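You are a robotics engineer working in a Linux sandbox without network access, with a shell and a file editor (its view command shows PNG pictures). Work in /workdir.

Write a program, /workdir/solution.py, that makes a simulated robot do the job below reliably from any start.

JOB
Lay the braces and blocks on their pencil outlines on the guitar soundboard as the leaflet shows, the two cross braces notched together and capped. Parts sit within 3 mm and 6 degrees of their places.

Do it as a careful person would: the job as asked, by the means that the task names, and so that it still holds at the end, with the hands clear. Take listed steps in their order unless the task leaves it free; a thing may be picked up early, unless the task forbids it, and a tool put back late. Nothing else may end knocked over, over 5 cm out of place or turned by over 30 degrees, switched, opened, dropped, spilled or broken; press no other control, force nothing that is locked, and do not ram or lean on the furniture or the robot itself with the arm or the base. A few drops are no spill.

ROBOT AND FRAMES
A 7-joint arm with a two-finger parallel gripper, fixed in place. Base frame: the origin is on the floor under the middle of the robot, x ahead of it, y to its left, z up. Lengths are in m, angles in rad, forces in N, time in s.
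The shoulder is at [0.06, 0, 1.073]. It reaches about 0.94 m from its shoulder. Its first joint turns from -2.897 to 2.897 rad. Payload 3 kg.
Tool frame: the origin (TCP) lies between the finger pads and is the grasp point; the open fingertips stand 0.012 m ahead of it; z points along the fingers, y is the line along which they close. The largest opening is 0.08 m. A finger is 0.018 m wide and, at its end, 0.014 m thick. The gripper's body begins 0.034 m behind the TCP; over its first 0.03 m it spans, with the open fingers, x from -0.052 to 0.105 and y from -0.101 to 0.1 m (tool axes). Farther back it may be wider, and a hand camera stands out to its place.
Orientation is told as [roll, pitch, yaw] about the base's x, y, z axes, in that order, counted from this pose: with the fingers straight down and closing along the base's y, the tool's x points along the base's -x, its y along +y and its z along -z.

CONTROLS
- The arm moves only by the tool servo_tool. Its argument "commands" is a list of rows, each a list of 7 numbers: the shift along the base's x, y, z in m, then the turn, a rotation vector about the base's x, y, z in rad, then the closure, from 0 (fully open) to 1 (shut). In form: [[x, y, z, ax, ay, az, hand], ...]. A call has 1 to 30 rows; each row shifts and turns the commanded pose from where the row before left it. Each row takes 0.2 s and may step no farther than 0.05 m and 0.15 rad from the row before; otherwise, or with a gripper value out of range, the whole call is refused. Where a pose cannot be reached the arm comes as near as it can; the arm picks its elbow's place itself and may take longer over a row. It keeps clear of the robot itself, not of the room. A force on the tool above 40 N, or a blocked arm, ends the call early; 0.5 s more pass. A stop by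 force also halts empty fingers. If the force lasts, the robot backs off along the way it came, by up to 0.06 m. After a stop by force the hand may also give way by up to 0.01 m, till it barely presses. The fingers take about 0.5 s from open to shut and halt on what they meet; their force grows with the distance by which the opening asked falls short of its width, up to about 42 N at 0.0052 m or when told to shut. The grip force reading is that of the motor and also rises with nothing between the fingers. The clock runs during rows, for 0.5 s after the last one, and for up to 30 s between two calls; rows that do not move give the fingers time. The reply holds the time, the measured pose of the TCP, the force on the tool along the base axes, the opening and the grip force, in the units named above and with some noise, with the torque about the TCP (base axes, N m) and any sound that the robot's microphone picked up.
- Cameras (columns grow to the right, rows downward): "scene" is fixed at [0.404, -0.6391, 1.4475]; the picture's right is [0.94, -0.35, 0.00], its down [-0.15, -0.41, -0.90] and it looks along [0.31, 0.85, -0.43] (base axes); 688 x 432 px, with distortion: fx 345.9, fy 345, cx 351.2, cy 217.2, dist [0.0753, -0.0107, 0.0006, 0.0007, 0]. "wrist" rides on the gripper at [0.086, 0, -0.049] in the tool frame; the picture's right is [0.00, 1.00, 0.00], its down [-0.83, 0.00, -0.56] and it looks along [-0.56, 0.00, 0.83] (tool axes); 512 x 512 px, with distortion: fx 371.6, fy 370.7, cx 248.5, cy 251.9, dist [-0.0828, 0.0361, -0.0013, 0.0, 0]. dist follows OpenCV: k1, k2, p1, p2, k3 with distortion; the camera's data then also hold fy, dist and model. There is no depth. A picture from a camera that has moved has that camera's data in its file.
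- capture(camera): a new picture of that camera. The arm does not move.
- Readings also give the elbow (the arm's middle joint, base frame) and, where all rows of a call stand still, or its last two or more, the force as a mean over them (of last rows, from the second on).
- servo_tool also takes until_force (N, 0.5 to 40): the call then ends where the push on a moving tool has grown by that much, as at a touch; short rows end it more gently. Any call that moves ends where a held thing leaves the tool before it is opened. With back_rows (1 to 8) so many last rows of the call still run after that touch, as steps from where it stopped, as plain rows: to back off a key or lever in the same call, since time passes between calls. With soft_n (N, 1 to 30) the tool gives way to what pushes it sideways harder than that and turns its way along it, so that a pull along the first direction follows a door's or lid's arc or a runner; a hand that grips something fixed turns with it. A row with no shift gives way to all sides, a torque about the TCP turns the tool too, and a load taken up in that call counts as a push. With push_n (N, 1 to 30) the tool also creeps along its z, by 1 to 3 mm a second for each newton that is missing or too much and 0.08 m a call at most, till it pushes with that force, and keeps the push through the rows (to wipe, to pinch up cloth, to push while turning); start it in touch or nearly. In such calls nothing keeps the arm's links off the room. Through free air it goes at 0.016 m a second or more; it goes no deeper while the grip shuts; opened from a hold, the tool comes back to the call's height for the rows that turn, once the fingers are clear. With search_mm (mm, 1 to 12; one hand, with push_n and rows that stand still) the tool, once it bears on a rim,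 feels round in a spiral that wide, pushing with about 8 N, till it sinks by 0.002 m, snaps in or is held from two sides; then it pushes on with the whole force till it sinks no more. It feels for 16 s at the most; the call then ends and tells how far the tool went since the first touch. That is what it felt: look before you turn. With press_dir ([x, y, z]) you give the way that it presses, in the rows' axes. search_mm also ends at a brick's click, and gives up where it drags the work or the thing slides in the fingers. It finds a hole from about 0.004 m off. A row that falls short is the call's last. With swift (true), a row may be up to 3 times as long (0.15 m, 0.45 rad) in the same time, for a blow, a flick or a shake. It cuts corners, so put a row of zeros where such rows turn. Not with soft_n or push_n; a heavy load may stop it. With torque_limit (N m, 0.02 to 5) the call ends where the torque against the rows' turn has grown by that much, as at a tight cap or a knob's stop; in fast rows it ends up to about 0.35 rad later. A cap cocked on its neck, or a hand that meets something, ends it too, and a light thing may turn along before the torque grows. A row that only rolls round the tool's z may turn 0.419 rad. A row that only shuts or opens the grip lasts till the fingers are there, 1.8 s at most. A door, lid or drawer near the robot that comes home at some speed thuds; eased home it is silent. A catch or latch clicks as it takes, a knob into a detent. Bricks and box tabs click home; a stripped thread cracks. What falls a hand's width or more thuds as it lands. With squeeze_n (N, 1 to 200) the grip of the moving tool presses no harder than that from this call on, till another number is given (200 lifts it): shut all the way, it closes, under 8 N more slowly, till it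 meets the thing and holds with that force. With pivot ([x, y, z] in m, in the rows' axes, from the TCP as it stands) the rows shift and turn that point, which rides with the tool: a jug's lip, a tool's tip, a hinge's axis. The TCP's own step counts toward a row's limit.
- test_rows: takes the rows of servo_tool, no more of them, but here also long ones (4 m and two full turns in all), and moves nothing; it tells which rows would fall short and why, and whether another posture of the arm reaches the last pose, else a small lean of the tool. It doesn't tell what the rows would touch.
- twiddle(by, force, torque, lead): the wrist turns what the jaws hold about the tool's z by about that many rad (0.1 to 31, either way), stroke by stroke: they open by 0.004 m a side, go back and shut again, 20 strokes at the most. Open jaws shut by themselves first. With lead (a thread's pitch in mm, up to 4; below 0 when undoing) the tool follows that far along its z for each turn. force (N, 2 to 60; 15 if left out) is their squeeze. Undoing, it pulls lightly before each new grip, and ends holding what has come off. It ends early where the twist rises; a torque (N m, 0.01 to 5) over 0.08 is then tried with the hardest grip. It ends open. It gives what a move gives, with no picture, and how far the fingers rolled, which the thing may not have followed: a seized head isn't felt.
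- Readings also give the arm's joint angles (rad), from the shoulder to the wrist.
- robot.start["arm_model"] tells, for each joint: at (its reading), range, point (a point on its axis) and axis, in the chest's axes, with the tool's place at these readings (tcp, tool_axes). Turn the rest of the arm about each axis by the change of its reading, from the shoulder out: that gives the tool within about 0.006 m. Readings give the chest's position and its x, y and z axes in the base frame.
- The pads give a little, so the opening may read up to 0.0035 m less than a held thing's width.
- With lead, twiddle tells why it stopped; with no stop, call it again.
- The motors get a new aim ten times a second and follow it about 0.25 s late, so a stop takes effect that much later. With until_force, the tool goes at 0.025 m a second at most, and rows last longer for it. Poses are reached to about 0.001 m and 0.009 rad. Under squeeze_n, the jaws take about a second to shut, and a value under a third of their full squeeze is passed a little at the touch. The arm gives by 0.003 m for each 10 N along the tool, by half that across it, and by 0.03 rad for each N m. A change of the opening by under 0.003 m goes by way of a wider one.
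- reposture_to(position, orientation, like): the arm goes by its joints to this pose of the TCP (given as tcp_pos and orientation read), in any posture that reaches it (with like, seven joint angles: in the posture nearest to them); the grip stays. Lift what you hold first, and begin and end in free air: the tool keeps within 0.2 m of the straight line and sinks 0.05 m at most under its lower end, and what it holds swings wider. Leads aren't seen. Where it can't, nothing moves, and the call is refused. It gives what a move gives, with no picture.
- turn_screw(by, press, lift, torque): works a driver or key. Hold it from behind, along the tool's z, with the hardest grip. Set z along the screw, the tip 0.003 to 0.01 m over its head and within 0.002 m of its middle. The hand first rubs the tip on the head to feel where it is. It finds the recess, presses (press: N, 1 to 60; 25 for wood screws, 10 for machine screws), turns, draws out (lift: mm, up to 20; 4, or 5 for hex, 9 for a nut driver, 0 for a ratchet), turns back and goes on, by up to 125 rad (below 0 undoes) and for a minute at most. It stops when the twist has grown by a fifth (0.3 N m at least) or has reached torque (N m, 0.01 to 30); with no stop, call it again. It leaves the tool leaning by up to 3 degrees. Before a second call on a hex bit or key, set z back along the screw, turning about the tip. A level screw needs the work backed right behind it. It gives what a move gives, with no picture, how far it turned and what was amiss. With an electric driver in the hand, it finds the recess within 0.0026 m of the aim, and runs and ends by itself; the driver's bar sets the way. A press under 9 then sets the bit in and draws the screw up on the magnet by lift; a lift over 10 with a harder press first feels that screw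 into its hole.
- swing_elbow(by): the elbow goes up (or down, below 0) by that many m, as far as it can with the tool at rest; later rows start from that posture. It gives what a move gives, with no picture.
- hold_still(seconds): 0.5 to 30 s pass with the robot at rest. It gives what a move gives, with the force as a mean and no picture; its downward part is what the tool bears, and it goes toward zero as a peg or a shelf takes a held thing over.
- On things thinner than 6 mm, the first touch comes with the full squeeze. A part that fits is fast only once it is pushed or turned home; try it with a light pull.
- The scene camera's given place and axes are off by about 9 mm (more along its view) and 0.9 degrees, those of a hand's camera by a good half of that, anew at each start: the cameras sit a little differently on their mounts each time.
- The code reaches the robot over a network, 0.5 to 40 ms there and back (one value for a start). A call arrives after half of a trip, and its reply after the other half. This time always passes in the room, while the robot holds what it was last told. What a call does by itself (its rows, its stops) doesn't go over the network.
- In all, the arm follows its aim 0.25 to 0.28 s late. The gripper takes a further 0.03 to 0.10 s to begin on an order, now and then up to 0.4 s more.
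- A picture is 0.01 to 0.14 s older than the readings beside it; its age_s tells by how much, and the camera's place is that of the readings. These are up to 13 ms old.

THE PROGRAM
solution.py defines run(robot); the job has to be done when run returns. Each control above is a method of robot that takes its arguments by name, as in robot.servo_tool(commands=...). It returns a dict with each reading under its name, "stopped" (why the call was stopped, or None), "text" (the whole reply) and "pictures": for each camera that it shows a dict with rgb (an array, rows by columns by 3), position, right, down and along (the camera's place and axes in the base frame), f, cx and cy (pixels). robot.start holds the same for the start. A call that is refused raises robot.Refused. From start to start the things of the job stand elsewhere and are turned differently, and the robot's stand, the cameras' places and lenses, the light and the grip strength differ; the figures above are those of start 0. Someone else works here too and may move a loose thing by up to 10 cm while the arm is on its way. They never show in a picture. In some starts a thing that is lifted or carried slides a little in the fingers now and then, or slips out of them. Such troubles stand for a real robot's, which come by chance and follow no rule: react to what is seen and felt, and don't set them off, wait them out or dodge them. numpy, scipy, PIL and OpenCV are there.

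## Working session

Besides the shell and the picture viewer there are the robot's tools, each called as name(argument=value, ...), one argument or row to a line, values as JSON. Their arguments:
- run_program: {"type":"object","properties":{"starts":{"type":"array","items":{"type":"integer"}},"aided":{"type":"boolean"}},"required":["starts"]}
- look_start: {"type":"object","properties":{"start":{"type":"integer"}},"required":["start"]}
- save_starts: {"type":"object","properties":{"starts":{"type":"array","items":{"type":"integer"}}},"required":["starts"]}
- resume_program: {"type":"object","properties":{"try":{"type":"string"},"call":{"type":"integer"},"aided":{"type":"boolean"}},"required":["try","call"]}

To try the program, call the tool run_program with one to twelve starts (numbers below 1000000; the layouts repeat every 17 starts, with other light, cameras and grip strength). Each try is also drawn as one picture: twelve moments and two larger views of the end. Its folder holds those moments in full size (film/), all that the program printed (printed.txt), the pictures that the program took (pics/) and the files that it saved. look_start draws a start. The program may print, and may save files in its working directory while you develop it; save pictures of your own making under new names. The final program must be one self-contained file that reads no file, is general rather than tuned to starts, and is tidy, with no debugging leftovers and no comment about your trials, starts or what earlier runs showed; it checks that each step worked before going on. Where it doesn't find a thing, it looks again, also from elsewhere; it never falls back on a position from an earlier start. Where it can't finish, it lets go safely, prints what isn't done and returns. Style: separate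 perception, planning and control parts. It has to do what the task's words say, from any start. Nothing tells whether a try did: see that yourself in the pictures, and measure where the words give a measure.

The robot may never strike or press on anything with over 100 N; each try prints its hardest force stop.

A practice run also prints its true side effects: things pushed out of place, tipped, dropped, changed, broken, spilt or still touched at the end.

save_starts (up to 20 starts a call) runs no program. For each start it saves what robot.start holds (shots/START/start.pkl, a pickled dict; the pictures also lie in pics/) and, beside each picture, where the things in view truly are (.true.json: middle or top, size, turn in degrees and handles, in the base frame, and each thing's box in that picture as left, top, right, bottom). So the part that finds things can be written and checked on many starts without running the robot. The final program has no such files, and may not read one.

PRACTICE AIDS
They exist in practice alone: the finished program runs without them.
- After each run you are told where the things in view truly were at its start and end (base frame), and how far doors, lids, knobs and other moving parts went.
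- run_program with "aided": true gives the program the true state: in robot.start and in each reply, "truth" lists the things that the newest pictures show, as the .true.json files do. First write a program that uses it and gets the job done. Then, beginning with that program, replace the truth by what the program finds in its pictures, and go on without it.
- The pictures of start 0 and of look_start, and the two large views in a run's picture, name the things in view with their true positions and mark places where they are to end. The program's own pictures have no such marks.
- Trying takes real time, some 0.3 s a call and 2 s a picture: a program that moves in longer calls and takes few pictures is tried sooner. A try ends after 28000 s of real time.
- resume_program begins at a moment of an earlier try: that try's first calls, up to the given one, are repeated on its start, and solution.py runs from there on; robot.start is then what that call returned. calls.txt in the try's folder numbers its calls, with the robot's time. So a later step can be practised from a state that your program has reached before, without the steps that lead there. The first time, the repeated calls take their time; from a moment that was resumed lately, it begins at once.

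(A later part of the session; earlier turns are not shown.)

```bash
cd /workdir; ls; ls src dev runs; cat src/00_head.py src/10_drawing.py
```

```text
__pycache__
dev
pics
runs
shots
solution.py
src
start0
tab.py
tab.txt
v
dev:
base0.py
build.sh
cal4.pkl
drawfit.py
drawfit2.py
fix.py
mont.py
prof.py
t_collect.py
u.py

runs:
002_start1
003_start4
004_start4
005_start4
006_start0
006_start7
007_start0
007_start1
007_start2
007_start3
007_start4
007_start5
007_start6
007_start7
007_start8

src:
00_head.py
10_drawing.py
20_camera.py
50_reach.py
"""Lay the braces and blocks on their pencil outlines on a guitar soundboard.

The program has four parts: the job's drawing, perception, planning and control; the
job at the end strings them together in the leaflet's order.  Lengths are in m and angles
in rad unless a table says otherwise.  Poses are 4 x 4 matrices in the robot's base frame.
The board frame has its origin on the soundboard's face where the cross braces meet,
y toward the neck and z up.
"""
import itertools
from dataclasses import dataclass, field

import cv2
import numpy as np
from scipy import ndimage
from scipy.spatial.transform import Rotation

MM = 0.001
UP = np.array([0.0, 0.0, 1.0])


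# ======================================================================================
# Geometry
# ======================================================================================

def frame(position=(0, 0, 0), axes=None):
    pose = np.eye(4)
    pose[:3, 3] = position
    if axes is not None:
        pose[:3, :3] = axes
    return pose


def shift(x=0.0, y=0.0, z=0.0):
    return frame((x, y, z))


def turn(x=0.0, y=0.0, z=0.0):
    """The pose that turns by this rotation vector."""
    return frame(axes=cv2.Rodrigues(np.array([x, y, z], float))[0])


def twist(step):
    """The pose for a shift and a rotation vector, given as six numbers."""
    return shift(*step[:3]) @ turn(*step[3:6])


def inverse(pose):
    return frame(-pose[:3, :3].T @ pose[:3, 3], pose[:3, :3].T)


def apply(pose, points):
    return np.asarray(points, float) @ pose[:3, :3].T + pose[:3, 3]


def rotation_vector(axes):
    return Rotation.from_matrix(axes[:3, :3]).as_rotvec()


def wrap(angle):
    return (angle + np.pi) % (2 * np.pi) - np.pi


def unit(vectors):
    return vectors / np.maximum(np.linalg.norm(vectors, axis=-1, keepdims=True), 1e-12)


def at_height(points, z):
    points = np.asarray(points, float)
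    return np.concatenate([points, np.full(points.shape[:-1] + (1,), z)], axis=-1)


def rectangle(length, width, x=0.0, y=0.0):
    return np.array([(1, 1), (-1, 1), (-1, -1), (1, -1)]) * (length / 2, width / 2) + (x, y)


def circle(radius, x=0.0, y=0.0):
    angles = np.linspace(0, 2 * np.pi, 32, endpoint=False)
    return np.c_[x + radius * np.cos(angles), y + radius * np.sin(angles)]


def along_outline(polygon, spacing):
    """Evenly spaced points on a closed polygon, and its direction at each."""
    points, directions = [], []
    for a, b in zip(polygon, np.roll(polygon, -1, axis=0)):
        count = max(1, int(np.linalg.norm(b - a) / spacing))
        points.append(a + np.outer((np.arange(count) + 0.5) / count, b - a))
        directions.append(np.tile(unit(b - a), (count, 1)))
    return np.vstack(points), np.vstack(directions)


def fill(image, polygon, value):
    """Paint a polygon that is given in (column, row) pixels."""
    corners = np.round(np.clip(polygon, -1e5, 1e5) * 16).astype(np.int32)
    cv2.fillPoly(image, [corners], value, shift=4)


def robust_fit(residuals, guess, prior, scale, rounds=4):
    """Gauss-Newton with Cauchy weights; prior is each number's spread about zero."""
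    values = np.array(guess, float)
    for _ in range(rounds):
        errors = residuals(values)
        slopes = np.array([(residuals(values + 1e-6 * e) - errors) / 1e-6
                           for e in np.eye(len(values))]).T
        spread = max(scale, 2 * np.median(np.abs(errors)))
        weights = 1 / (spread ** 2 + errors ** 2)
        stiffness = 1 / np.square(prior)
        values -= np.linalg.solve(slopes.T @ (slopes * weights[:, None]) + np.diag(stiffness),
                                  slopes.T @ (weights * errors) + stiffness * values)
    return values


# ======================================================================================
# The job's drawing: the parts, their places and the things that they lie among
# ======================================================================================

class Shape:
    """A part's body: a side profile (x, z, in mm) of one width, or a flat plan (x, y).

    Its origin is in the middle of the face that goes on the soundboard.
    """

    def __init__(self, name, wood, profile, depth, flat=False):
        self.name, self.wood = name, wood
        profile = np.array(profile, float) * MM
        depth *= MM
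        count = len(profile)
        if flat:
            ends = [at_height(profile, z) for z in (0, depth)]
        else:
            ends = [at_height(profile, y)[:, [0, 2, 1]] for y in (depth / 2, -depth / 2)]
        self.corners = np.vstack(ends)
        self.size = np.ptp(self.corners, axis=0)
        self.middle = np.array([0, 0, self.size[2] / 2])
        ring = list(range(count))
        self.faces = [ring[::-1], [count + i for i in ring]]
        self.faces += [[i, (i + 1) % count, (i + 1) % count + count, i + count] for i in ring]
        self.normals = unit(np.array([
            np.cross(self.corners[f], np.roll(self.corners[f], -1, axis=0)).sum(axis=0)
            for f in self.faces]))
        self.footprint = profile if flat else rectangle(*self.size[:2])


def box(name, wood, length, width, height):
    return Shape(name, wood, rectangle(length, height, y=height / 2), width)


def tapered(name, length, width, height):
    end, shoulder = length / 2, 0.3 * length
    return Shape(name, "spruce", [(-end, 0), (end, 0), (end, 2.5), (shoulder, height),
                                  (-shoulder, height), (-end, 2.5)], width)


def cross_brace(name, notch_up):
    near, far = NOTCH_AT / MM - 4.2, NOTCH_AT / MM + 4.2
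    under = [] if notch_up else [(near, 0), (near, 7.7), (far, 7.7), (far, 0)]
    over = [(far, 15), (far, 7.3), (near, 7.3), (near, 15)] if notch_up else []
    return Shape(name, "spruce", [(-150, 0), *under, (150, 0), (150, 2.5), (87, 12.8), (52, 9.8),
                                  (10, 15), *over, (-60, 15), (-113, 12.5), (-150, 2.5)], 7)


NOTCH_AT = -28 * MM
PLATE = Shape("bridge plate", "rosewood", [(-69, -16), (69, -16), (33.8, 16), (-33.8, 16)], 4, True)
FLAT = box("wide flat brace", "spruce", 168, 16, 5)
STRIP = box("soundhole strip", "spruce", 46, 10, 6)
SHORT = box("short soundhole block", "spruce", 24, 7, 9)
LOWER = cross_brace("lower cross brace", notch_up=True)
UPPER = cross_brace("upper cross brace", notch_up=False)
CAP = box("lap cap", "rosewood", 36, 7, 5)
THICK = tapered("thick upper bar", 194, 10, 16)
TONE = tapered("long tone bar", 204, 6, 12)
FINGER = tapered("finger brace", 50, 6, 10)
NECK = box("neck block", "mahogany", 52, 28, 56)
TAIL = box("tail block", "mahogany", 56, 16, 56)

# In the leaflet's order: shape, x, y, z in mm and turn in degrees, in the board frame.
PLACES = [(shape, shift(x * MM, y * MM, z * MM) @ turn(z=np.radians(angle)))
          for shape, x, y, z, angle in [
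    (FLAT, 0, 146, 0, 0), (PLATE, 0, -54, 0, 0),
    (SHORT, 0, 25.6, 0, 0), (STRIP, 52, 90, 0, 90), (STRIP, -52, 90, 0, 90),
    (LOWER, 20.81, -18.74, 0, -42),
    (UPPER, -20.81, -18.74, 0, -138),
    (CAP, 0, 0, 15, -42),
    (THICK, 0, 123, 0, 0),
    (TONE, 11, -114.9, 0, -12.3), (TONE, -17, -148, 0, -15),
    (FINGER, 98, -46.5, 0, 48), (FINGER, 66.85, -18.35, 0, 48),
    (FINGER, -66.85, -18.35, 0, -48), (FINGER, -98, -46.5, 0, -48),
    (NECK, 0, 174, 0, 0), (TAIL, 0, -195, 0, 0)]]

HALF_SOUNDBOARD = np.array([
    (0, -209), (53, -205), (74, -200), (99, -190), (120, -175), (132, -160), (142, -140),
    (146, -115), (145, -90), (137, -60), (124, -30), (106, 0), (98, 20), (95, 40), (98, 60),
    (107, 90), (112, 115), (109, 140), (103, 160), (91, 175), (77, 185), (57, 190)]) * MM
SOUNDBOARD = np.vstack([HALF_SOUNDBOARD, [(0, 0.1925)], HALF_SOUNDBOARD[:0:-1] * (-1, 1)])
SOUNDHOLE = circle(0.0385, y=0.070)
WORKBOARD = rectangle(0.315, 0.442, y=-0.009)
CLAMPS = [circle(0.012, side * x, y) for side in (1, -1) for x, y in ((0.1165, 0.14), (0.1105, -0.191))]
MAT_SIZE, MAT_RIM = np.array([0.329, 0.199]), 0.005

# Heights over the soundboard's face, and that face's usual height as a first guess.
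BENCH_Z, MAT_Z, RISER_Z, WORKBOARD_Z, CLAMP_Z, TRAY_Z = -0.024, -0.012, -0.004, -0.003, 0.007, 0.011
USUAL_HEIGHT = 0.76

# The robot: tool axes with the fingers down, the hand camera's usual seat, and the shoulder.
FINGERS_DOWN = frame(axes=np.diag([-1.0, 1.0, -1.0]))
CAMERA_SEAT = shift(0.086, 0, -0.049) @ turn(y=-0.598) @ turn(z=np.pi / 2)
SHOULDER = np.array([0.06, 0.0, 1.073])
FINGERTIP, FULL_OPENING = 0.012, 0.08
```

```bash
cd /workdir; cat src/20_camera.py src/50_reach.py dev/t_collect.py dev/build.sh dev/mont.py
```

```text
# ======================================================================================
# Perception: cameras, and where the soundboard lies
# ======================================================================================

class View:
    """One picture, with the camera's pose and the tool's pose at the time."""

    def __init__(self, picture, tool=None, opening=None):
        self.rgb = np.asarray(picture["rgb"], np.float32)
        self.told = frame(picture["position"],
                          np.array([picture["right"], picture["down"], picture["along"]]).T)
        self.pose, self.tool, self.opening = self.told, tool, opening
        self.focal = np.array([picture["f"], picture.get("fy", picture["f"])])
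        self.centre = np.array([picture["cx"], picture["cy"]])
        self.lens = np.array(picture.get("dist", np.zeros(5)), float)
        self.clear = np.ones(self.rgb.shape[:2], np.uint8)
        if tool is not None:
            self.mask_fingers()

    def project(self, points, pose=None):
        """Pixels (column, row) of these points; what the lens can't see goes far outside."""
        pose = self.pose if pose is None else pose
        local = (np.asarray(points, float) - pose[:3, 3]) @ pose[:3, :3]
        depth = np.maximum(local[..., 2], 1e-3)
        x, y = local[..., 0] / depth, local[..., 1] / depth
        r2 = np.minimum(x * x + y * y, 2.0)
        k1, k2, p1, p2, k3 = self.lens
        radial = 1 + r2 * (k1 + r2 * (k2 + r2 * k3))
        near = r2 < 2.0
        return np.stack([x * radial + near * (2 * p1 * x * y + p2 * (r2 + 2 * x * x)),
                         y * radial + near * (p1 * (r2 + 2 * y * y) + 2 * p2 * x * y)],
                        axis=-1) * self.focal + self.centre

    def mask_fingers(self):
        for side in (1, -1):
            inner = self.opening / 2 - 0.0005
            sections = ((0.013, 0, 0.0155), (-0.012, 0, 0.017), (-0.045, 0.002, 0.03))
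            for pair in zip(sections, sections[1:]):
                corners = [(x, side * (inner + y), z) for z, *ys in pair for y in ys
                           for x in (-0.0115, 0.0115)]
                pixels = self.project(apply(self.tool, corners)).astype(np.float32)
                fill(self.clear, cv2.convexHull(pixels)[:, 0], 0)

    def shows(self, pixels):
        return sample(self.clear, pixels, cv2.INTER_NEAREST, cv2.BORDER_CONSTANT) > 0

    def brightness(self):
        return cv2.GaussianBlur(np.log(self.rgb.sum(axis=2) + 10), (0, 0), 0.6)


def sample(image, pixels, method=cv2.INTER_LINEAR, border=cv2.BORDER_REPLICATE):
    """The image's values at an array of (column, row) positions."""
    shape = pixels.shape[:-1]
    if not pixels.size:
        return np.zeros(shape + image.shape[2:], image.dtype)
    grid = np.clip(pixels, -1e4, 1e4).astype(np.float32).reshape(shape[0], -1, 2)
    return cv2.remap(image, grid, None, method, borderMode=border).reshape(shape + image.shape[2:])


class Grid:
    """Square cells over a patch of a horizontal frame; rows go with x and columns with y."""

    def __init__(self, pose, x_range, y_range, cell):
        self.pose, self.cell = pose, cell
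        self.origin = np.array([x_range[0], y_range[0]])
        self.shape = tuple(int(round((high - low) / cell)) + 1 for low, high in (x_range, y_range))

    def local(self, rows, columns):
        return np.stack([rows, columns], axis=-1) * self.cell + self.origin

    def points(self, z=0.0):
        return apply(self.pose, at_height(self.local(*np.indices(self.shape)), z))

    def pixels(self, local):
        return ((np.asarray(local)[..., :2] - self.origin) / self.cell)[..., ::-1]

    def paint(self, image, polygon, value):
        fill(image, self.pixels(polygon), value)


def match_soundboard(view, around, reach, angles, cell):
    """Best (score, board pose) for the pale guitar shape on its dark workboard."""
    patch = Grid(np.eye(4), *zip(WORKBOARD.min(axis=0), WORKBOARD.max(axis=0)), cell)
    template = np.zeros(patch.shape, np.float32)
    patch.paint(template, SOUNDBOARD, 1)
    patch.paint(template, SOUNDHOLE, 0)
    green = np.log(view.rgb[..., 1] + 10)
    best = (-1.0, around)
    for angle in angles:
        grid = Grid(around @ turn(z=angle), *zip(WORKBOARD.min(axis=0) - reach,
                                                 WORKBOARD.max(axis=0) + reach), cell)
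        pixels = view.project(grid.points())
        image = np.where(view.shows(pixels), sample(green, pixels), np.median(green))
        scores = cv2.matchTemplate(image.astype(np.float32), template, cv2.TM_CCOEFF_NORMED)
        scores[cv2.matchTemplate(image.astype(np.float32), template - template.mean(),
                                 cv2.TM_CCORR) < 0.05 * template.size] = -1
        row, column = np.unravel_index(scores.argmax(), scores.shape)
        if scores[row, column] > best[0]:
            best = (scores[row, column], grid.pose @ shift(row * cell - reach, column * cell - reach))
    return best


def find_soundboard(view, around, reach):
    _, rough = match_soundboard(view, around, reach, np.radians(np.arange(0, 360, 10)), 0.008)
    return match_soundboard(view, rough, 0.016, np.radians(np.arange(-8, 8.1, 1)), 0.002)


def peak_offsets(response):
    """Per row: the index of the greatest value, refined by a parabola, and whether it is inside."""
    top = response.argmax(axis=1)
    inside = (top > 0) & (top < response.shape[1] - 1)
    top = np.clip(top, 1, response.shape[1] - 2)
    before, at, after = (response[np.arange(len(top)), top + i] for i in (-1, 0, 1))
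    return top + np.clip((before - after) / (2 * (before + after - 2 * at) - 1e-9), -1, 1), inside


def find_marks(view, board, polygons, reach, pencil):
    """Find pencil lines, or edges that are bright on their left, near where they should be.

    Gives their points in the board frame, the pixels found and the directions across.
    """
    points, directions = (at_height(np.vstack(a), 0) for a in
                          zip(*(along_outline(p, 0.008) for p in polygons)))
    pixels = view.project(apply(board, points))
    along = unit(view.project(apply(board, points + MM * directions)) - pixels)
    across = along[:, ::-1] * (-1, 1)
    steps = np.arange(-reach - 2, reach + 2.01, 0.25)
    line = pixels[:, None] + across[:, None] * steps[:, None]
    brightness = view.brightness()
    values = np.mean([sample(brightness, line + along[:, None] * t, cv2.INTER_CUBIC)
                      for t in (-1.5, 0, 1.5)], axis=0)
    if pencil:
        response, least = (values[:, :-16] + values[:, 16:]) / 2 - values[:, 8:-8], 0.05
    else:
        response, least = values[:, :-16] - values[:, 16:], 0.45
    index, inside = peak_offsets(response)
    good = inside & (response.max(axis=1) > least) & view.shows(line).all(axis=1)
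    return points[good], (pixels + across * (index * 0.25 - reach)[:, None])[good], across[good]


class Calibration:
    """The hand camera's true seat and the board's pose, from the pencil drawing in several views."""

    def __init__(self, views, board):
        told = np.vstack([np.c_[v.told[:3, :3], np.eye(3)] for v in views])
        gaps = np.concatenate([v.told[:3, 3] - v.tool[:3, 3] for v in views])
        self.offset = shift(*-np.linalg.lstsq(told, gaps, rcond=None)[0][3:])
        outlines = [apply(place, at_height(shape.footprint, 0))[:, :2]
                    for shape, place in PLACES if shape is not CAP]
        edges = [SOUNDBOARD, SOUNDHOLE[::-1]]
        values = np.zeros(10)
        for polygons, reach in ((edges, 20), (edges, 6), (outlines, 2.5), (outlines, 1.5)):
            self.take(values, board, views)
            marks = [find_marks(v, self.board, polygons, reach, polygons is outlines) for v in views]

            def residuals(trial):
                self.take(trial, board, views)
                return np.concatenate([((v.project(apply(self.board, points)) - found) * across).sum(axis=1)
                                       for v, (points, found, across) in zip(views, marks)])

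            values = robust_fit(residuals, values, [0.02] * 3 + [0.05] * 3 + [0.05] * 4, 0.3)
        errors = residuals(values)
        self.error, self.count = np.median(np.abs(errors)), len(errors)
        seats = np.array([inverse(v.tool) @ v.pose for v in views])
        self.seat = frame(seats[:, :3, 3].mean(axis=0), Rotation.from_matrix(seats[:, :3, :3]).mean().as_matrix())

    def take(self, values, board, views):
        self.correction = twist(values[:6])
        self.board = board @ shift(*values[6:9]) @ turn(z=values[9])
        for view in views:
            view.pose = self.offset @ view.told @ self.correction

    def correct(self, view):
        view.pose = self.offset @ view.told @ self.correction
        return view


# ======================================================================================
# Planning: what the arm reaches, and where to look from
# ======================================================================================

def azimuth(point):
    return np.arctan2(point[1] - SHOULDER[1], point[0] - SHOULDER[0])


def heading_and_lean(tool):
    """The tool's turn about the vertical, as the wrist unwinds it, and its lean after that."""
    axes = tool @ FINGERS_DOWN
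    middle = azimuth(tool[:3, 3]) + np.pi / 4
    heading = middle + wrap(np.arctan2(axes[1, 0] - axes[0, 1], axes[0, 0] + axes[1, 1]) - middle)
    return heading, rotation_vector(turn(z=-heading) @ axes)


def tool_pose(position, heading, lean=(0, 0, 0)):
    return shift(*position) @ turn(z=heading) @ turn(*lean) @ FINGERS_DOWN


def between(start, end, step=0.045, angle=0.13):
    """Tool poses on the straight way from start (left out) to end."""
    (first, lean_first), (last, lean_last) = heading_and_lean(start), heading_and_lean(end)
    swing = np.hypot(last - first, np.linalg.norm(lean_last - lean_first))
    count = int(np.ceil(max(np.linalg.norm(end[:3, 3] - start[:3, 3]) / step, swing / angle, 1e-6)))
    return [tool_pose(start[:3, 3] + t * (end[:3, 3] - start[:3, 3]), first + t * (last - first),
                      lean_first + t * (lean_last - lean_first))
            for t in np.arange(1, count + 1) / count]


class Kinematics:
    """The arm's joints for a tool pose, in its plain posture: elbow up and forearm untwisted."""

    LOW = np.array([-2.6, -1.5, -0.1, 0.62, -1.5, 0.2, -3.55])
    HIGH = np.array([2.6, 1.6, 0.1, 2.98, 1.5, 2.8, 2.0])

    def __init__(self, start):
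        model, chest = start["arm_model"], np.array(start["chest position"])
        self.zero, self.axes = np.array(model["at"]), unit(np.array(model["axis"]))
        self.points = chest + model["point"]
        self.tool = frame(chest + model["tcp"], np.array(model["tool_axes"]).T)

    def forward(self, joints):
        moved, axes, points = np.eye(4), [], []
        for axis, point, change in zip(self.axes, self.points, joints - self.zero):
            axes.append(moved[:3, :3] @ axis)
            points.append(apply(moved, point))
            spin = cv2.Rodrigues(axis * change)[0]
            moved = moved @ frame(point - spin @ point, spin)
        tool, axes = moved @ self.tool, np.array(axes)
        return tool, np.c_[np.cross(axes, tool[:3, 3] - points), axes].T

    def solve(self, tool):
        """The joint angles, or None where the plain posture doesn't get there."""
        if not 0.15 < np.linalg.norm(tool[:3, 3] - 0.207 * tool[:3, 2] - SHOULDER) < 0.81:
            return None
        bearing = azimuth(tool[:3, 3])
        joints = np.array([bearing, 0.4, 0, 1.8, 0, 1.0, bearing - heading_and_lean(tool)[0]])
        free = [0, 1, 3, 4, 5, 6]
        for _ in range(14):
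            reached, slopes = self.forward(joints)
            gap = np.r_[tool[:3, 3] - reached[:3, 3], rotation_vector(tool @ inverse(reached))]
            if np.abs(gap).max() < 0.002:
                return joints
            slopes = slopes[:, free]
            step = np.linalg.solve(slopes.T @ slopes + 1e-4 * np.eye(6), slopes.T @ gap)
            joints[free] += step * min(1, 0.6 / np.abs(step).max())
            joints = np.clip(joints, self.LOW, self.HIGH)
        return None

    def reaches(self, *tools):
        return all(self.solve(tool) is not None for tool in tools)


def viewpoints(eye, target, heading):
    """Tool poses that put the camera at eye, aimed at target; the handiest first."""
    axis = unit(np.asarray(target) - eye)
    right = unit(np.cross(axis, (0.8, 0.6, 0.0)) if abs(axis[2]) > 0.9 else np.cross(axis, UP))
    camera = frame(eye, np.array([right, np.cross(axis, right), axis]).T)
    tools = [camera @ turn(z=roll) @ inverse(CAMERA_SEAT) for roll in np.arange(0, 2 * np.pi, np.pi / 8)]
    costs = [abs(turned - heading) + 2 * np.linalg.norm(lean) for turned, lean in map(heading_and_lean, tools)]
    return [tools[i] for i in np.argsort(costs) if tools[i][2, 2] < -0.6]


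def aimed_at(target, distance, heading, pitch):
    """The tool pose whose camera sees target from this distance."""
    tool = tool_pose((0, 0, 0), heading, (0, pitch, 0))
    return shift(*(target - apply(tool @ CAMERA_SEAT, (0, 0, distance)))) @ tool


import pickle, time
class Arm:
    def __init__(self, robot):
        self.robot, self.reading, self.closure = robot, robot.start, 0.0
    @property
    def pose(self):
        return frame(self.reading["tcp_pos"], Rotation.from_euler("xyz", self.reading["orientation"]).as_matrix()) @ FINGERS_DOWN
    def go(self, *poses):
        path=[self.pose]
        for p in poses: path+=between(path[-1],p)
        rows=[[*(b[:3,3]-a[:3,3]),*rotation_vector(b@inverse(a)),self.closure] for a,b in zip(path,path[1:])]+[[0]*6+[self.closure]]
        for i in range(0,len(rows),30):
            self.reading=self.robot.servo_tool(commands=[[float(x) for x in r] for r in rows[i:i+30]])
        e=np.linalg.norm(self.pose[:3,3]-poses[-1][:3,3])
        if e>0.006 or self.reading['stopped']: print('SHORT',e,self.reading['stopped'],self.reading['joint angles'])
LOG=[]
def run(robot):
    arm=Arm(robot);kin=Kinematics(robot.start)
    def shot(tag):
        r=robot.capture(camera='wrist'); p=dict(r['pictures']['wrist'])
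        LOG.append(dict(tag=tag,pic=p,tool=arm.pose,opening=arm.reading['width'],truth=r.get('truth'),joints=arm.reading['joint angles']))
        return View(p,arm.pose,arm.reading['width'])
    def look(eye,target):
        eye=np.array(eye)
        for _ in range(10):
            for c in viewpoints(eye,target,heading_and_lean(arm.pose)[0]):
                if kin.reaches(c) and kin.reaches(*between(arm.pose,c,0.1,0.4)[::-1]):
                    arm.go(c)
                    j=arm.reading['joint angles']
                    if abs(j[2])>0.9:
                        arm.reading=robot.reposture_to(position=arm.reading['tcp_pos'],orientation=arm.reading['orientation'],like=kin.solve(c).tolist());print('repo',j,arm.reading['joint angles']); arm.go(c)
                    return
            eye=eye+0.03*unit((SHOULDER-eye)*(1,1,0))
    score,board=find_soundboard(View(robot.start['pictures']['scene']),shift(0.06,0,USUAL_HEIGHT),0.85)
    0 and print('scene',score,board[:3,3],np.degrees(rotation_vector(board)))
    arm.go(shift(z=max(0,1.08-arm.pose[2,3]))@arm.pose)
    az=azimuth(board[:3,3]); c=board[:3,3]
    arm.go(aimed_at(c,0.38,az,0.45)); views=[shot('cal')]
    score,board=find_soundboard(views[0],board,0.12); c=board[:3,3]
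    0 and print('wrist',score,board[:3,3],np.degrees(rotation_vector(board)))
    for d,h,p in [(0.26,-1.5,0),(0.22,-0.6,0.45),(0.22,0.3,0),(0.26,1.5,0),(0.30,2.9,0.1),(0.24,1.2,0.5)]:
        arm.go(aimed_at(c,d,az+h,p)); views.append(shot('cal'))
    t=time.process_time(); cal=Calibration(views,board); board=cal.board
    print('cal',cal.error,cal.count,np.round(board[:3,3],4),np.degrees(rotation_vector(board)),np.round(cal.correction[:3,3]*1e3,1),np.round(rotation_vector(cal.correction)*1e3,1),np.round(cal.offset[:3,3]*1e3,1),time.process_time()-t)
    for side in (1,-1):
        for e,t in [((0.10,0.22),(0.13,0.24)),((0.10,0.46),(0.14,0.50)),((-0.10,0.48),(-0.04,0.50)),((-0.10,0.24),(-0.04,0.22))][::side]:
            look(apply(board,(e[0],side*e[1],0.34)),apply(board,(t[0],side*t[1],0))); shot('survey')
    pickle.dump(dict(log=LOG,board=board,truth=robot.start.get('truth')),open('rec.pkl','wb'))
#!/bin/bash
cd /workdir; cat src/*.py "$@" > solution.py; python3 -m py_compile solution.py
import sys,pickle,cv2,numpy as np
def mont(ims,cols,out):
    h=max(i.shape[0] for i in ims);w=max(i.shape[1] for i in ims)
    ims=[np.pad(i,((0,h-i.shape[0]),(0,w-i.shape[1]),(0,0))) for i in ims]
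    while len(ims)%cols: ims.append(ims[0]*0)
    cv2.imwrite(out,np.vstack([np.hstack(ims[i:i+cols]) for i in range(0,len(ims),cols)]))
if __name__=='__main__':
    out,cols,sc=sys.argv[1],int(sys.argv[2]),float(sys.argv[3]);ims=[]
    for f in sys.argv[4:]:
        if f.endswith('.pkl'): im=pickle.load(open(f,'rb'))['pictures']['wrist']['rgb'][::-1,::-1,::-1]
        else: im=cv2.imread(f)
        ims.append(cv2.resize(im,None,fx=sc,fy=sc,interpolation=cv2.INTER_CUBIC if sc>1 else cv2.INTER_AREA))
    mont(ims,cols,out)
```

```bash
cd /workdir; dev/build.sh dev/t_collect.py; cat tab.txt | head -80; nproc; free -g
```

```text
== 0 [0.5204, -0.0559, 0.9852] [0.0, 0.0, 0.0] [-0.0001, 0.0, 1.0731] [ 0.404  -0.6391  1.4475] (432, 688, 3) (512, 512, 3) 371.6 [-0.0877  0.      0.0483] [ 5.630e-01 -6.000e-04 -8.264e-01]
   rosewood bridge plate    [0.371, 0.586, 0.762] [0.032, 0.138, 0.004] -46.0 0 [0.76, 0.764]
   wide flat brace          [0.329, 0.609, 0.762] [0.168, 0.016, 0.005] 44.0 0 [0.76, 0.765]
   soundhole strip          [0.233, 0.518, 0.763] [0.046, 0.01, 0.006] 44.0 0 [0.76, 0.766]
   soundhole strip          [0.183, 0.47, 0.763] [0.046, 0.01, 0.006] 44.0 0 [0.76, 0.766]
   short soundhole block    [0.21, 0.464, 0.756] [0.024, 0.007, 0.009] 50.0 0 [0.752, 0.761]
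   lower cross brace        [0.128, 0.643, 0.756] [0.3, 0.007, 0.015] 6.0 5 [0.74, 0.772]
   upper cross brace        [0.244, 0.597, 0.759] [0.3, 0.007, 0.015] 44.0 0 [0.752, 0.767]
   rosewood lap cap         [0.274, 0.493, 0.762] [0.036, 0.007, 0.005] 44.0 0 [0.76, 0.765]
   thick upper bar          [0.866, -0.012, 0.756] [0.194, 0.01, 0.016] 127.0 5 [0.74, 0.771]
   long tone bar            [0.804, 0.104, 0.758] [0.204, 0.006, 0.012] 45.0 0 [0.752, 0.764]
   long tone bar            [0.88, 0.231, 0.755] [0.204, 0.006, 0.012] -138.0 5 [0.74, 0.77]
   neck block               [0.75, -0.105, 0.768] [0.028, 0.052, 0.056] -172.0 0 [0.74, 0.796]
   tail block               [0.602, -0.028, 0.768] [0.016, 0.056, 0.056] 28.0 0 [0.74, 0.796]
   finger brace             [0.782, 0.218, 0.757] [0.05, 0.006, 0.01] 45.0 0 [0.752, 0.762]
   finger brace             [0.725, 0.161, 0.757] [0.05, 0.006, 0.01] 45.0 0 [0.752, 0.762]
   finger brace             [0.669, 0.105, 0.757] [0.05, 0.006, 0.01] 45.0 0 [0.752, 0.762]
== 1 [0.4344, 0.2164, 1.0793] [0.0, 0.0, 0.0] [0.0, 0.0001, 1.0731] [0.0598 0.6437 1.2879] (432, 688, 3) (512, 512, 3) 371.6 [-0.0873  0.0007  0.0485] [ 0.562  -0.0009 -0.8272]
   rosewood bridge plate    [0.572, 0.207, 0.762] [0.032, 0.138, 0.004] -90.0 0 [0.76, 0.764]
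   wide flat brace          [0.557, 0.253, 0.762] [0.168, 0.016, 0.005] 0.0 0 [0.76, 0.765]
   soundhole strip          [0.425, 0.253, 0.763] [0.046, 0.01, 0.006] 0.0 0 [0.76, 0.766]
   soundhole strip          [0.355, 0.253, 0.763] [0.046, 0.01, 0.006] 0.0 0 [0.76, 0.766]
   short soundhole block    [0.301, -0.049, 0.744] [0.024, 0.007, 0.009] -129.0 0 [0.74, 0.749]
   lower cross brace        [0.508, 0.403, 0.748] [0.3, 0.007, 0.015] -179.0 0 [0.74, 0.755]
   upper cross brace        [0.605, 0.35, 0.759] [0.3, 0.007, 0.015] -11.0 0 [0.752, 0.767]
   rosewood lap cap         [0.437, 0.207, 0.762] [0.036, 0.007, 0.005] 0.0 0 [0.76, 0.765]
   thick upper bar          [0.542, -0.487, 0.76] [0.194, 0.01, 0.016] 0.0 0 [0.752, 0.768]
   long tone bar            [0.542, -0.445, 0.758] [0.204, 0.006, 0.012] 0.0 0 [0.752, 0.764]
   long tone bar            [0.309, -0.209, 0.746] [0.204, 0.006, 0.012] 90.0 0 [0.74, 0.752]
   neck block               [0.35, -0.458, 0.78] [0.028, 0.052, 0.056] 89.0 0 [0.752, 0.808]
   tail block               [0.703, -0.386, 0.768] [0.016, 0.056, 0.056] -65.0 0 [0.74, 0.796]
   finger brace             [0.607, -0.349, 0.757] [0.05, 0.006, 0.01] 0.0 0 [0.752, 0.762]
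   finger brace             [0.527, -0.349, 0.757] [0.05, 0.006, 0.01] 0.0 0 [0.752, 0.762]
   finger brace             [0.447, -0.349, 0.757] [0.05, 0.006, 0.01] 0.0 0 [0.752, 0.762]
== 2 [0.4076, 0.0185, 1.0866] [0.0, 0.0, 0.0] [0.0002, -0.0002, 1.0729] [0.3966 0.4962 1.4413] (432, 688, 3) (512, 512, 3) 371.6 [-8.70e-02  1.00e-04  4.82e-02] [ 5.612e-01  6.000e-04 -8.277e-01]
   rosewood bridge plate    [0.333, 0.623, 0.762] [0.032, 0.138, 0.004] -45.0 0 [0.76, 0.764]
   wide flat brace          [0.29, 0.645, 0.762] [0.168, 0.016, 0.005] 45.0 0 [0.76, 0.765]
   soundhole strip          [0.196, 0.553, 0.763] [0.046, 0.01, 0.006] 45.0 0 [0.76, 0.766]
   soundhole strip          [0.146, 0.504, 0.763] [0.046, 0.01, 0.006] 45.0 0 [0.76, 0.766]
   short soundhole block    [0.216, 0.658, 0.756] [0.024, 0.007, 0.009] -74.0 0 [0.752, 0.761]
   lower cross brace        [0.174, 0.663, 0.759] [0.3, 0.007, 0.015] 45.0 0 [0.752, 0.767]
   upper cross brace        [0.2, 0.749, 0.747] [0.3, 0.007, 0.015] -137.0 0 [0.74, 0.755]
   rosewood lap cap         [0.237, 0.528, 0.762] [0.036, 0.007, 0.005] 45.0 0 [0.76, 0.765]
   thick upper bar          [0.798, 0.11, 0.76] [0.194, 0.01, 0.016] 45.0 0 [0.752, 0.768]
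   long tone bar            [0.769, 0.139, 0.758] [0.204, 0.006, 0.012] 45.0 0 [0.752, 0.764]
   long tone bar            [0.739, 0.169, 0.758] [0.204, 0.006, 0.012] 45.0 0 [0.752, 0.764]
   neck block               [0.699, 0.0, 0.78] [0.028, 0.052, 0.056] -166.0 0 [0.752, 0.808]
   tail block               [0.647, 0.062, 0.78] [0.016, 0.056, 0.056] -87.0 0 [0.752, 0.808]
   finger brace             [0.747, 0.253, 0.757] [0.05, 0.006, 0.01] 45.0 0 [0.752, 0.762]
   finger brace             [0.69, 0.197, 0.757] [0.05, 0.006, 0.01] 45.0 0 [0.752, 0.762]
   finger brace             [0.634, 0.14, 0.757] [0.05, 0.006, 0.01] 45.0 0 [0.752, 0.762]
== 3 [0.2919, 0.4455, 0.9955] [0.0, 0.0, 0.0] [0.0002, 0.0001, 1.073] [0.398  0.6466 1.2809] (432, 688, 3) (512, 512, 3) 371.6 [-0.0873 -0.0011  0.0484] [ 5.632e-01 -3.000e-04 -8.263e-01]
   rosewood bridge plate    [0.258, 0.622, 0.762] [0.032, 0.138, 0.004] -45.0 0 [0.76, 0.764]
   wide flat brace          [0.215, 0.643, 0.762] [0.168, 0.016, 0.005] 45.0 0 [0.76, 0.765]
   soundhole strip          [0.122, 0.55, 0.763] [0.046, 0.01, 0.006] 45.0 0 [0.76, 0.766]
   soundhole strip          [0.072, 0.501, 0.763] [0.046, 0.01, 0.006] 45.0 0 [0.76, 0.766]
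   short soundhole block    [0.088, 0.448, 0.756] [0.024, 0.007, 0.009] 3.0 0 [0.752, 0.761]
   lower cross brace        [0.101, 0.686, 0.759] [0.3, 0.007, 0.015] 44.0 0 [0.752, 0.767]
   upper cross brace        [0.024, 0.689, 0.747] [0.3, 0.007, 0.015] 49.0 0 [0.74, 0.755]
   rosewood lap cap         [0.163, 0.526, 0.762] [0.036, 0.007, 0.005] 45.0 0 [0.76, 0.765]
   thick upper bar          [0.802, 0.168, 0.76] [0.194, 0.01, 0.016] -128.0 0 [0.752, 0.768]
   long tone bar            [0.631, 0.03, 0.758] [0.204, 0.006, 0.012] -46.0 0 [0.752, 0.764]
   long tone bar            [0.668, 0.169, 0.758] [0.204, 0.006, 0.012] 45.0 0 [0.752, 0.764]
   neck block               [0.685, 0.08, 0.78] [0.028, 0.052, 0.056] 9.0 0 [0.752, 0.808]
   tail block               [0.54, 0.016, 0.78] [0.016, 0.056, 0.056] 11.0 0 [0.752, 0.808]
   finger brace             [0.676, 0.253, 0.757] [0.05, 0.006, 0.01] 45.0 0 [0.752, 0.762]
   finger brace             [0.619, 0.197, 0.757] [0.05, 0.006, 0.01] 45.0 0 [0.752, 0.762]
   finger brace             [0.563, 0.14, 0.757] [0.05, 0.006, 0.01] 45.0 0 [0.752, 0.762]
== 4 [0.4103, 0.0513, 1.0233] [0.0, 0.0, 0.0] [0.0, 0.0001, 1.0731] [0.0582 0.6435 1.2856] (432, 688, 3) (512, 512, 3) 371.6 [-0.0849 -0.0006  0.0484] [ 5.617e-01  4.000e-04 -8.274e-01]
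   rosewood bridge plate    [0.632, 0.362, 0.762] [0.032, 0.138, 0.004] -88.0 0 [0.76, 0.764]
   wide flat brace          [0.616, 0.407, 0.762] [0.168, 0.016, 0.005] 2.0 0 [0.76, 0.765]
   soundhole strip          [0.484, 0.402, 0.763] [0.046, 0.01, 0.006] 2.0 0 [0.76, 0.766]
   soundhole strip          [0.414, 0.399, 0.763] [0.046, 0.01, 0.006] 2.0 0 [0.76, 0.766]
   short soundhole block    [0.388, 0.538, 0.744] [0.024, 0.007, 0.009] -178.0 180 [0.74, 0.749]
   lower cross brace        [0.509, 0.475, 0.76] [0.3, 0.007, 0.015] -5.0 0 [0.752, 0.767]
   upper cross brace        [0.518, 0.574, 0.747] [0.3, 0.007, 0.015] -177.0 0 [0.74, 0.755]
   rosewood lap cap         [0.498, 0.356, 0.762] [0.036, 0.007, 0.005] 2.0 0 [0.76, 0.765]
   thick upper bar          [0.592, -0.337, 0.76] [0.194, 0.01, 0.016] 0.0 0 [0.752, 0.768]
   long tone bar            [0.592, -0.295, 0.758] [0.204, 0.006, 0.012] 0.0 0 [0.752, 0.764]
   long tone bar            [0.592, -0.253, 0.758] [0.204, 0.006, 0.012] 0.0 0 [0.752, 0.764]
2
               total        used        free      shared  buff/cache   available
Mem:               3           0           3           0           0           3
Swap:              0           0           0
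```

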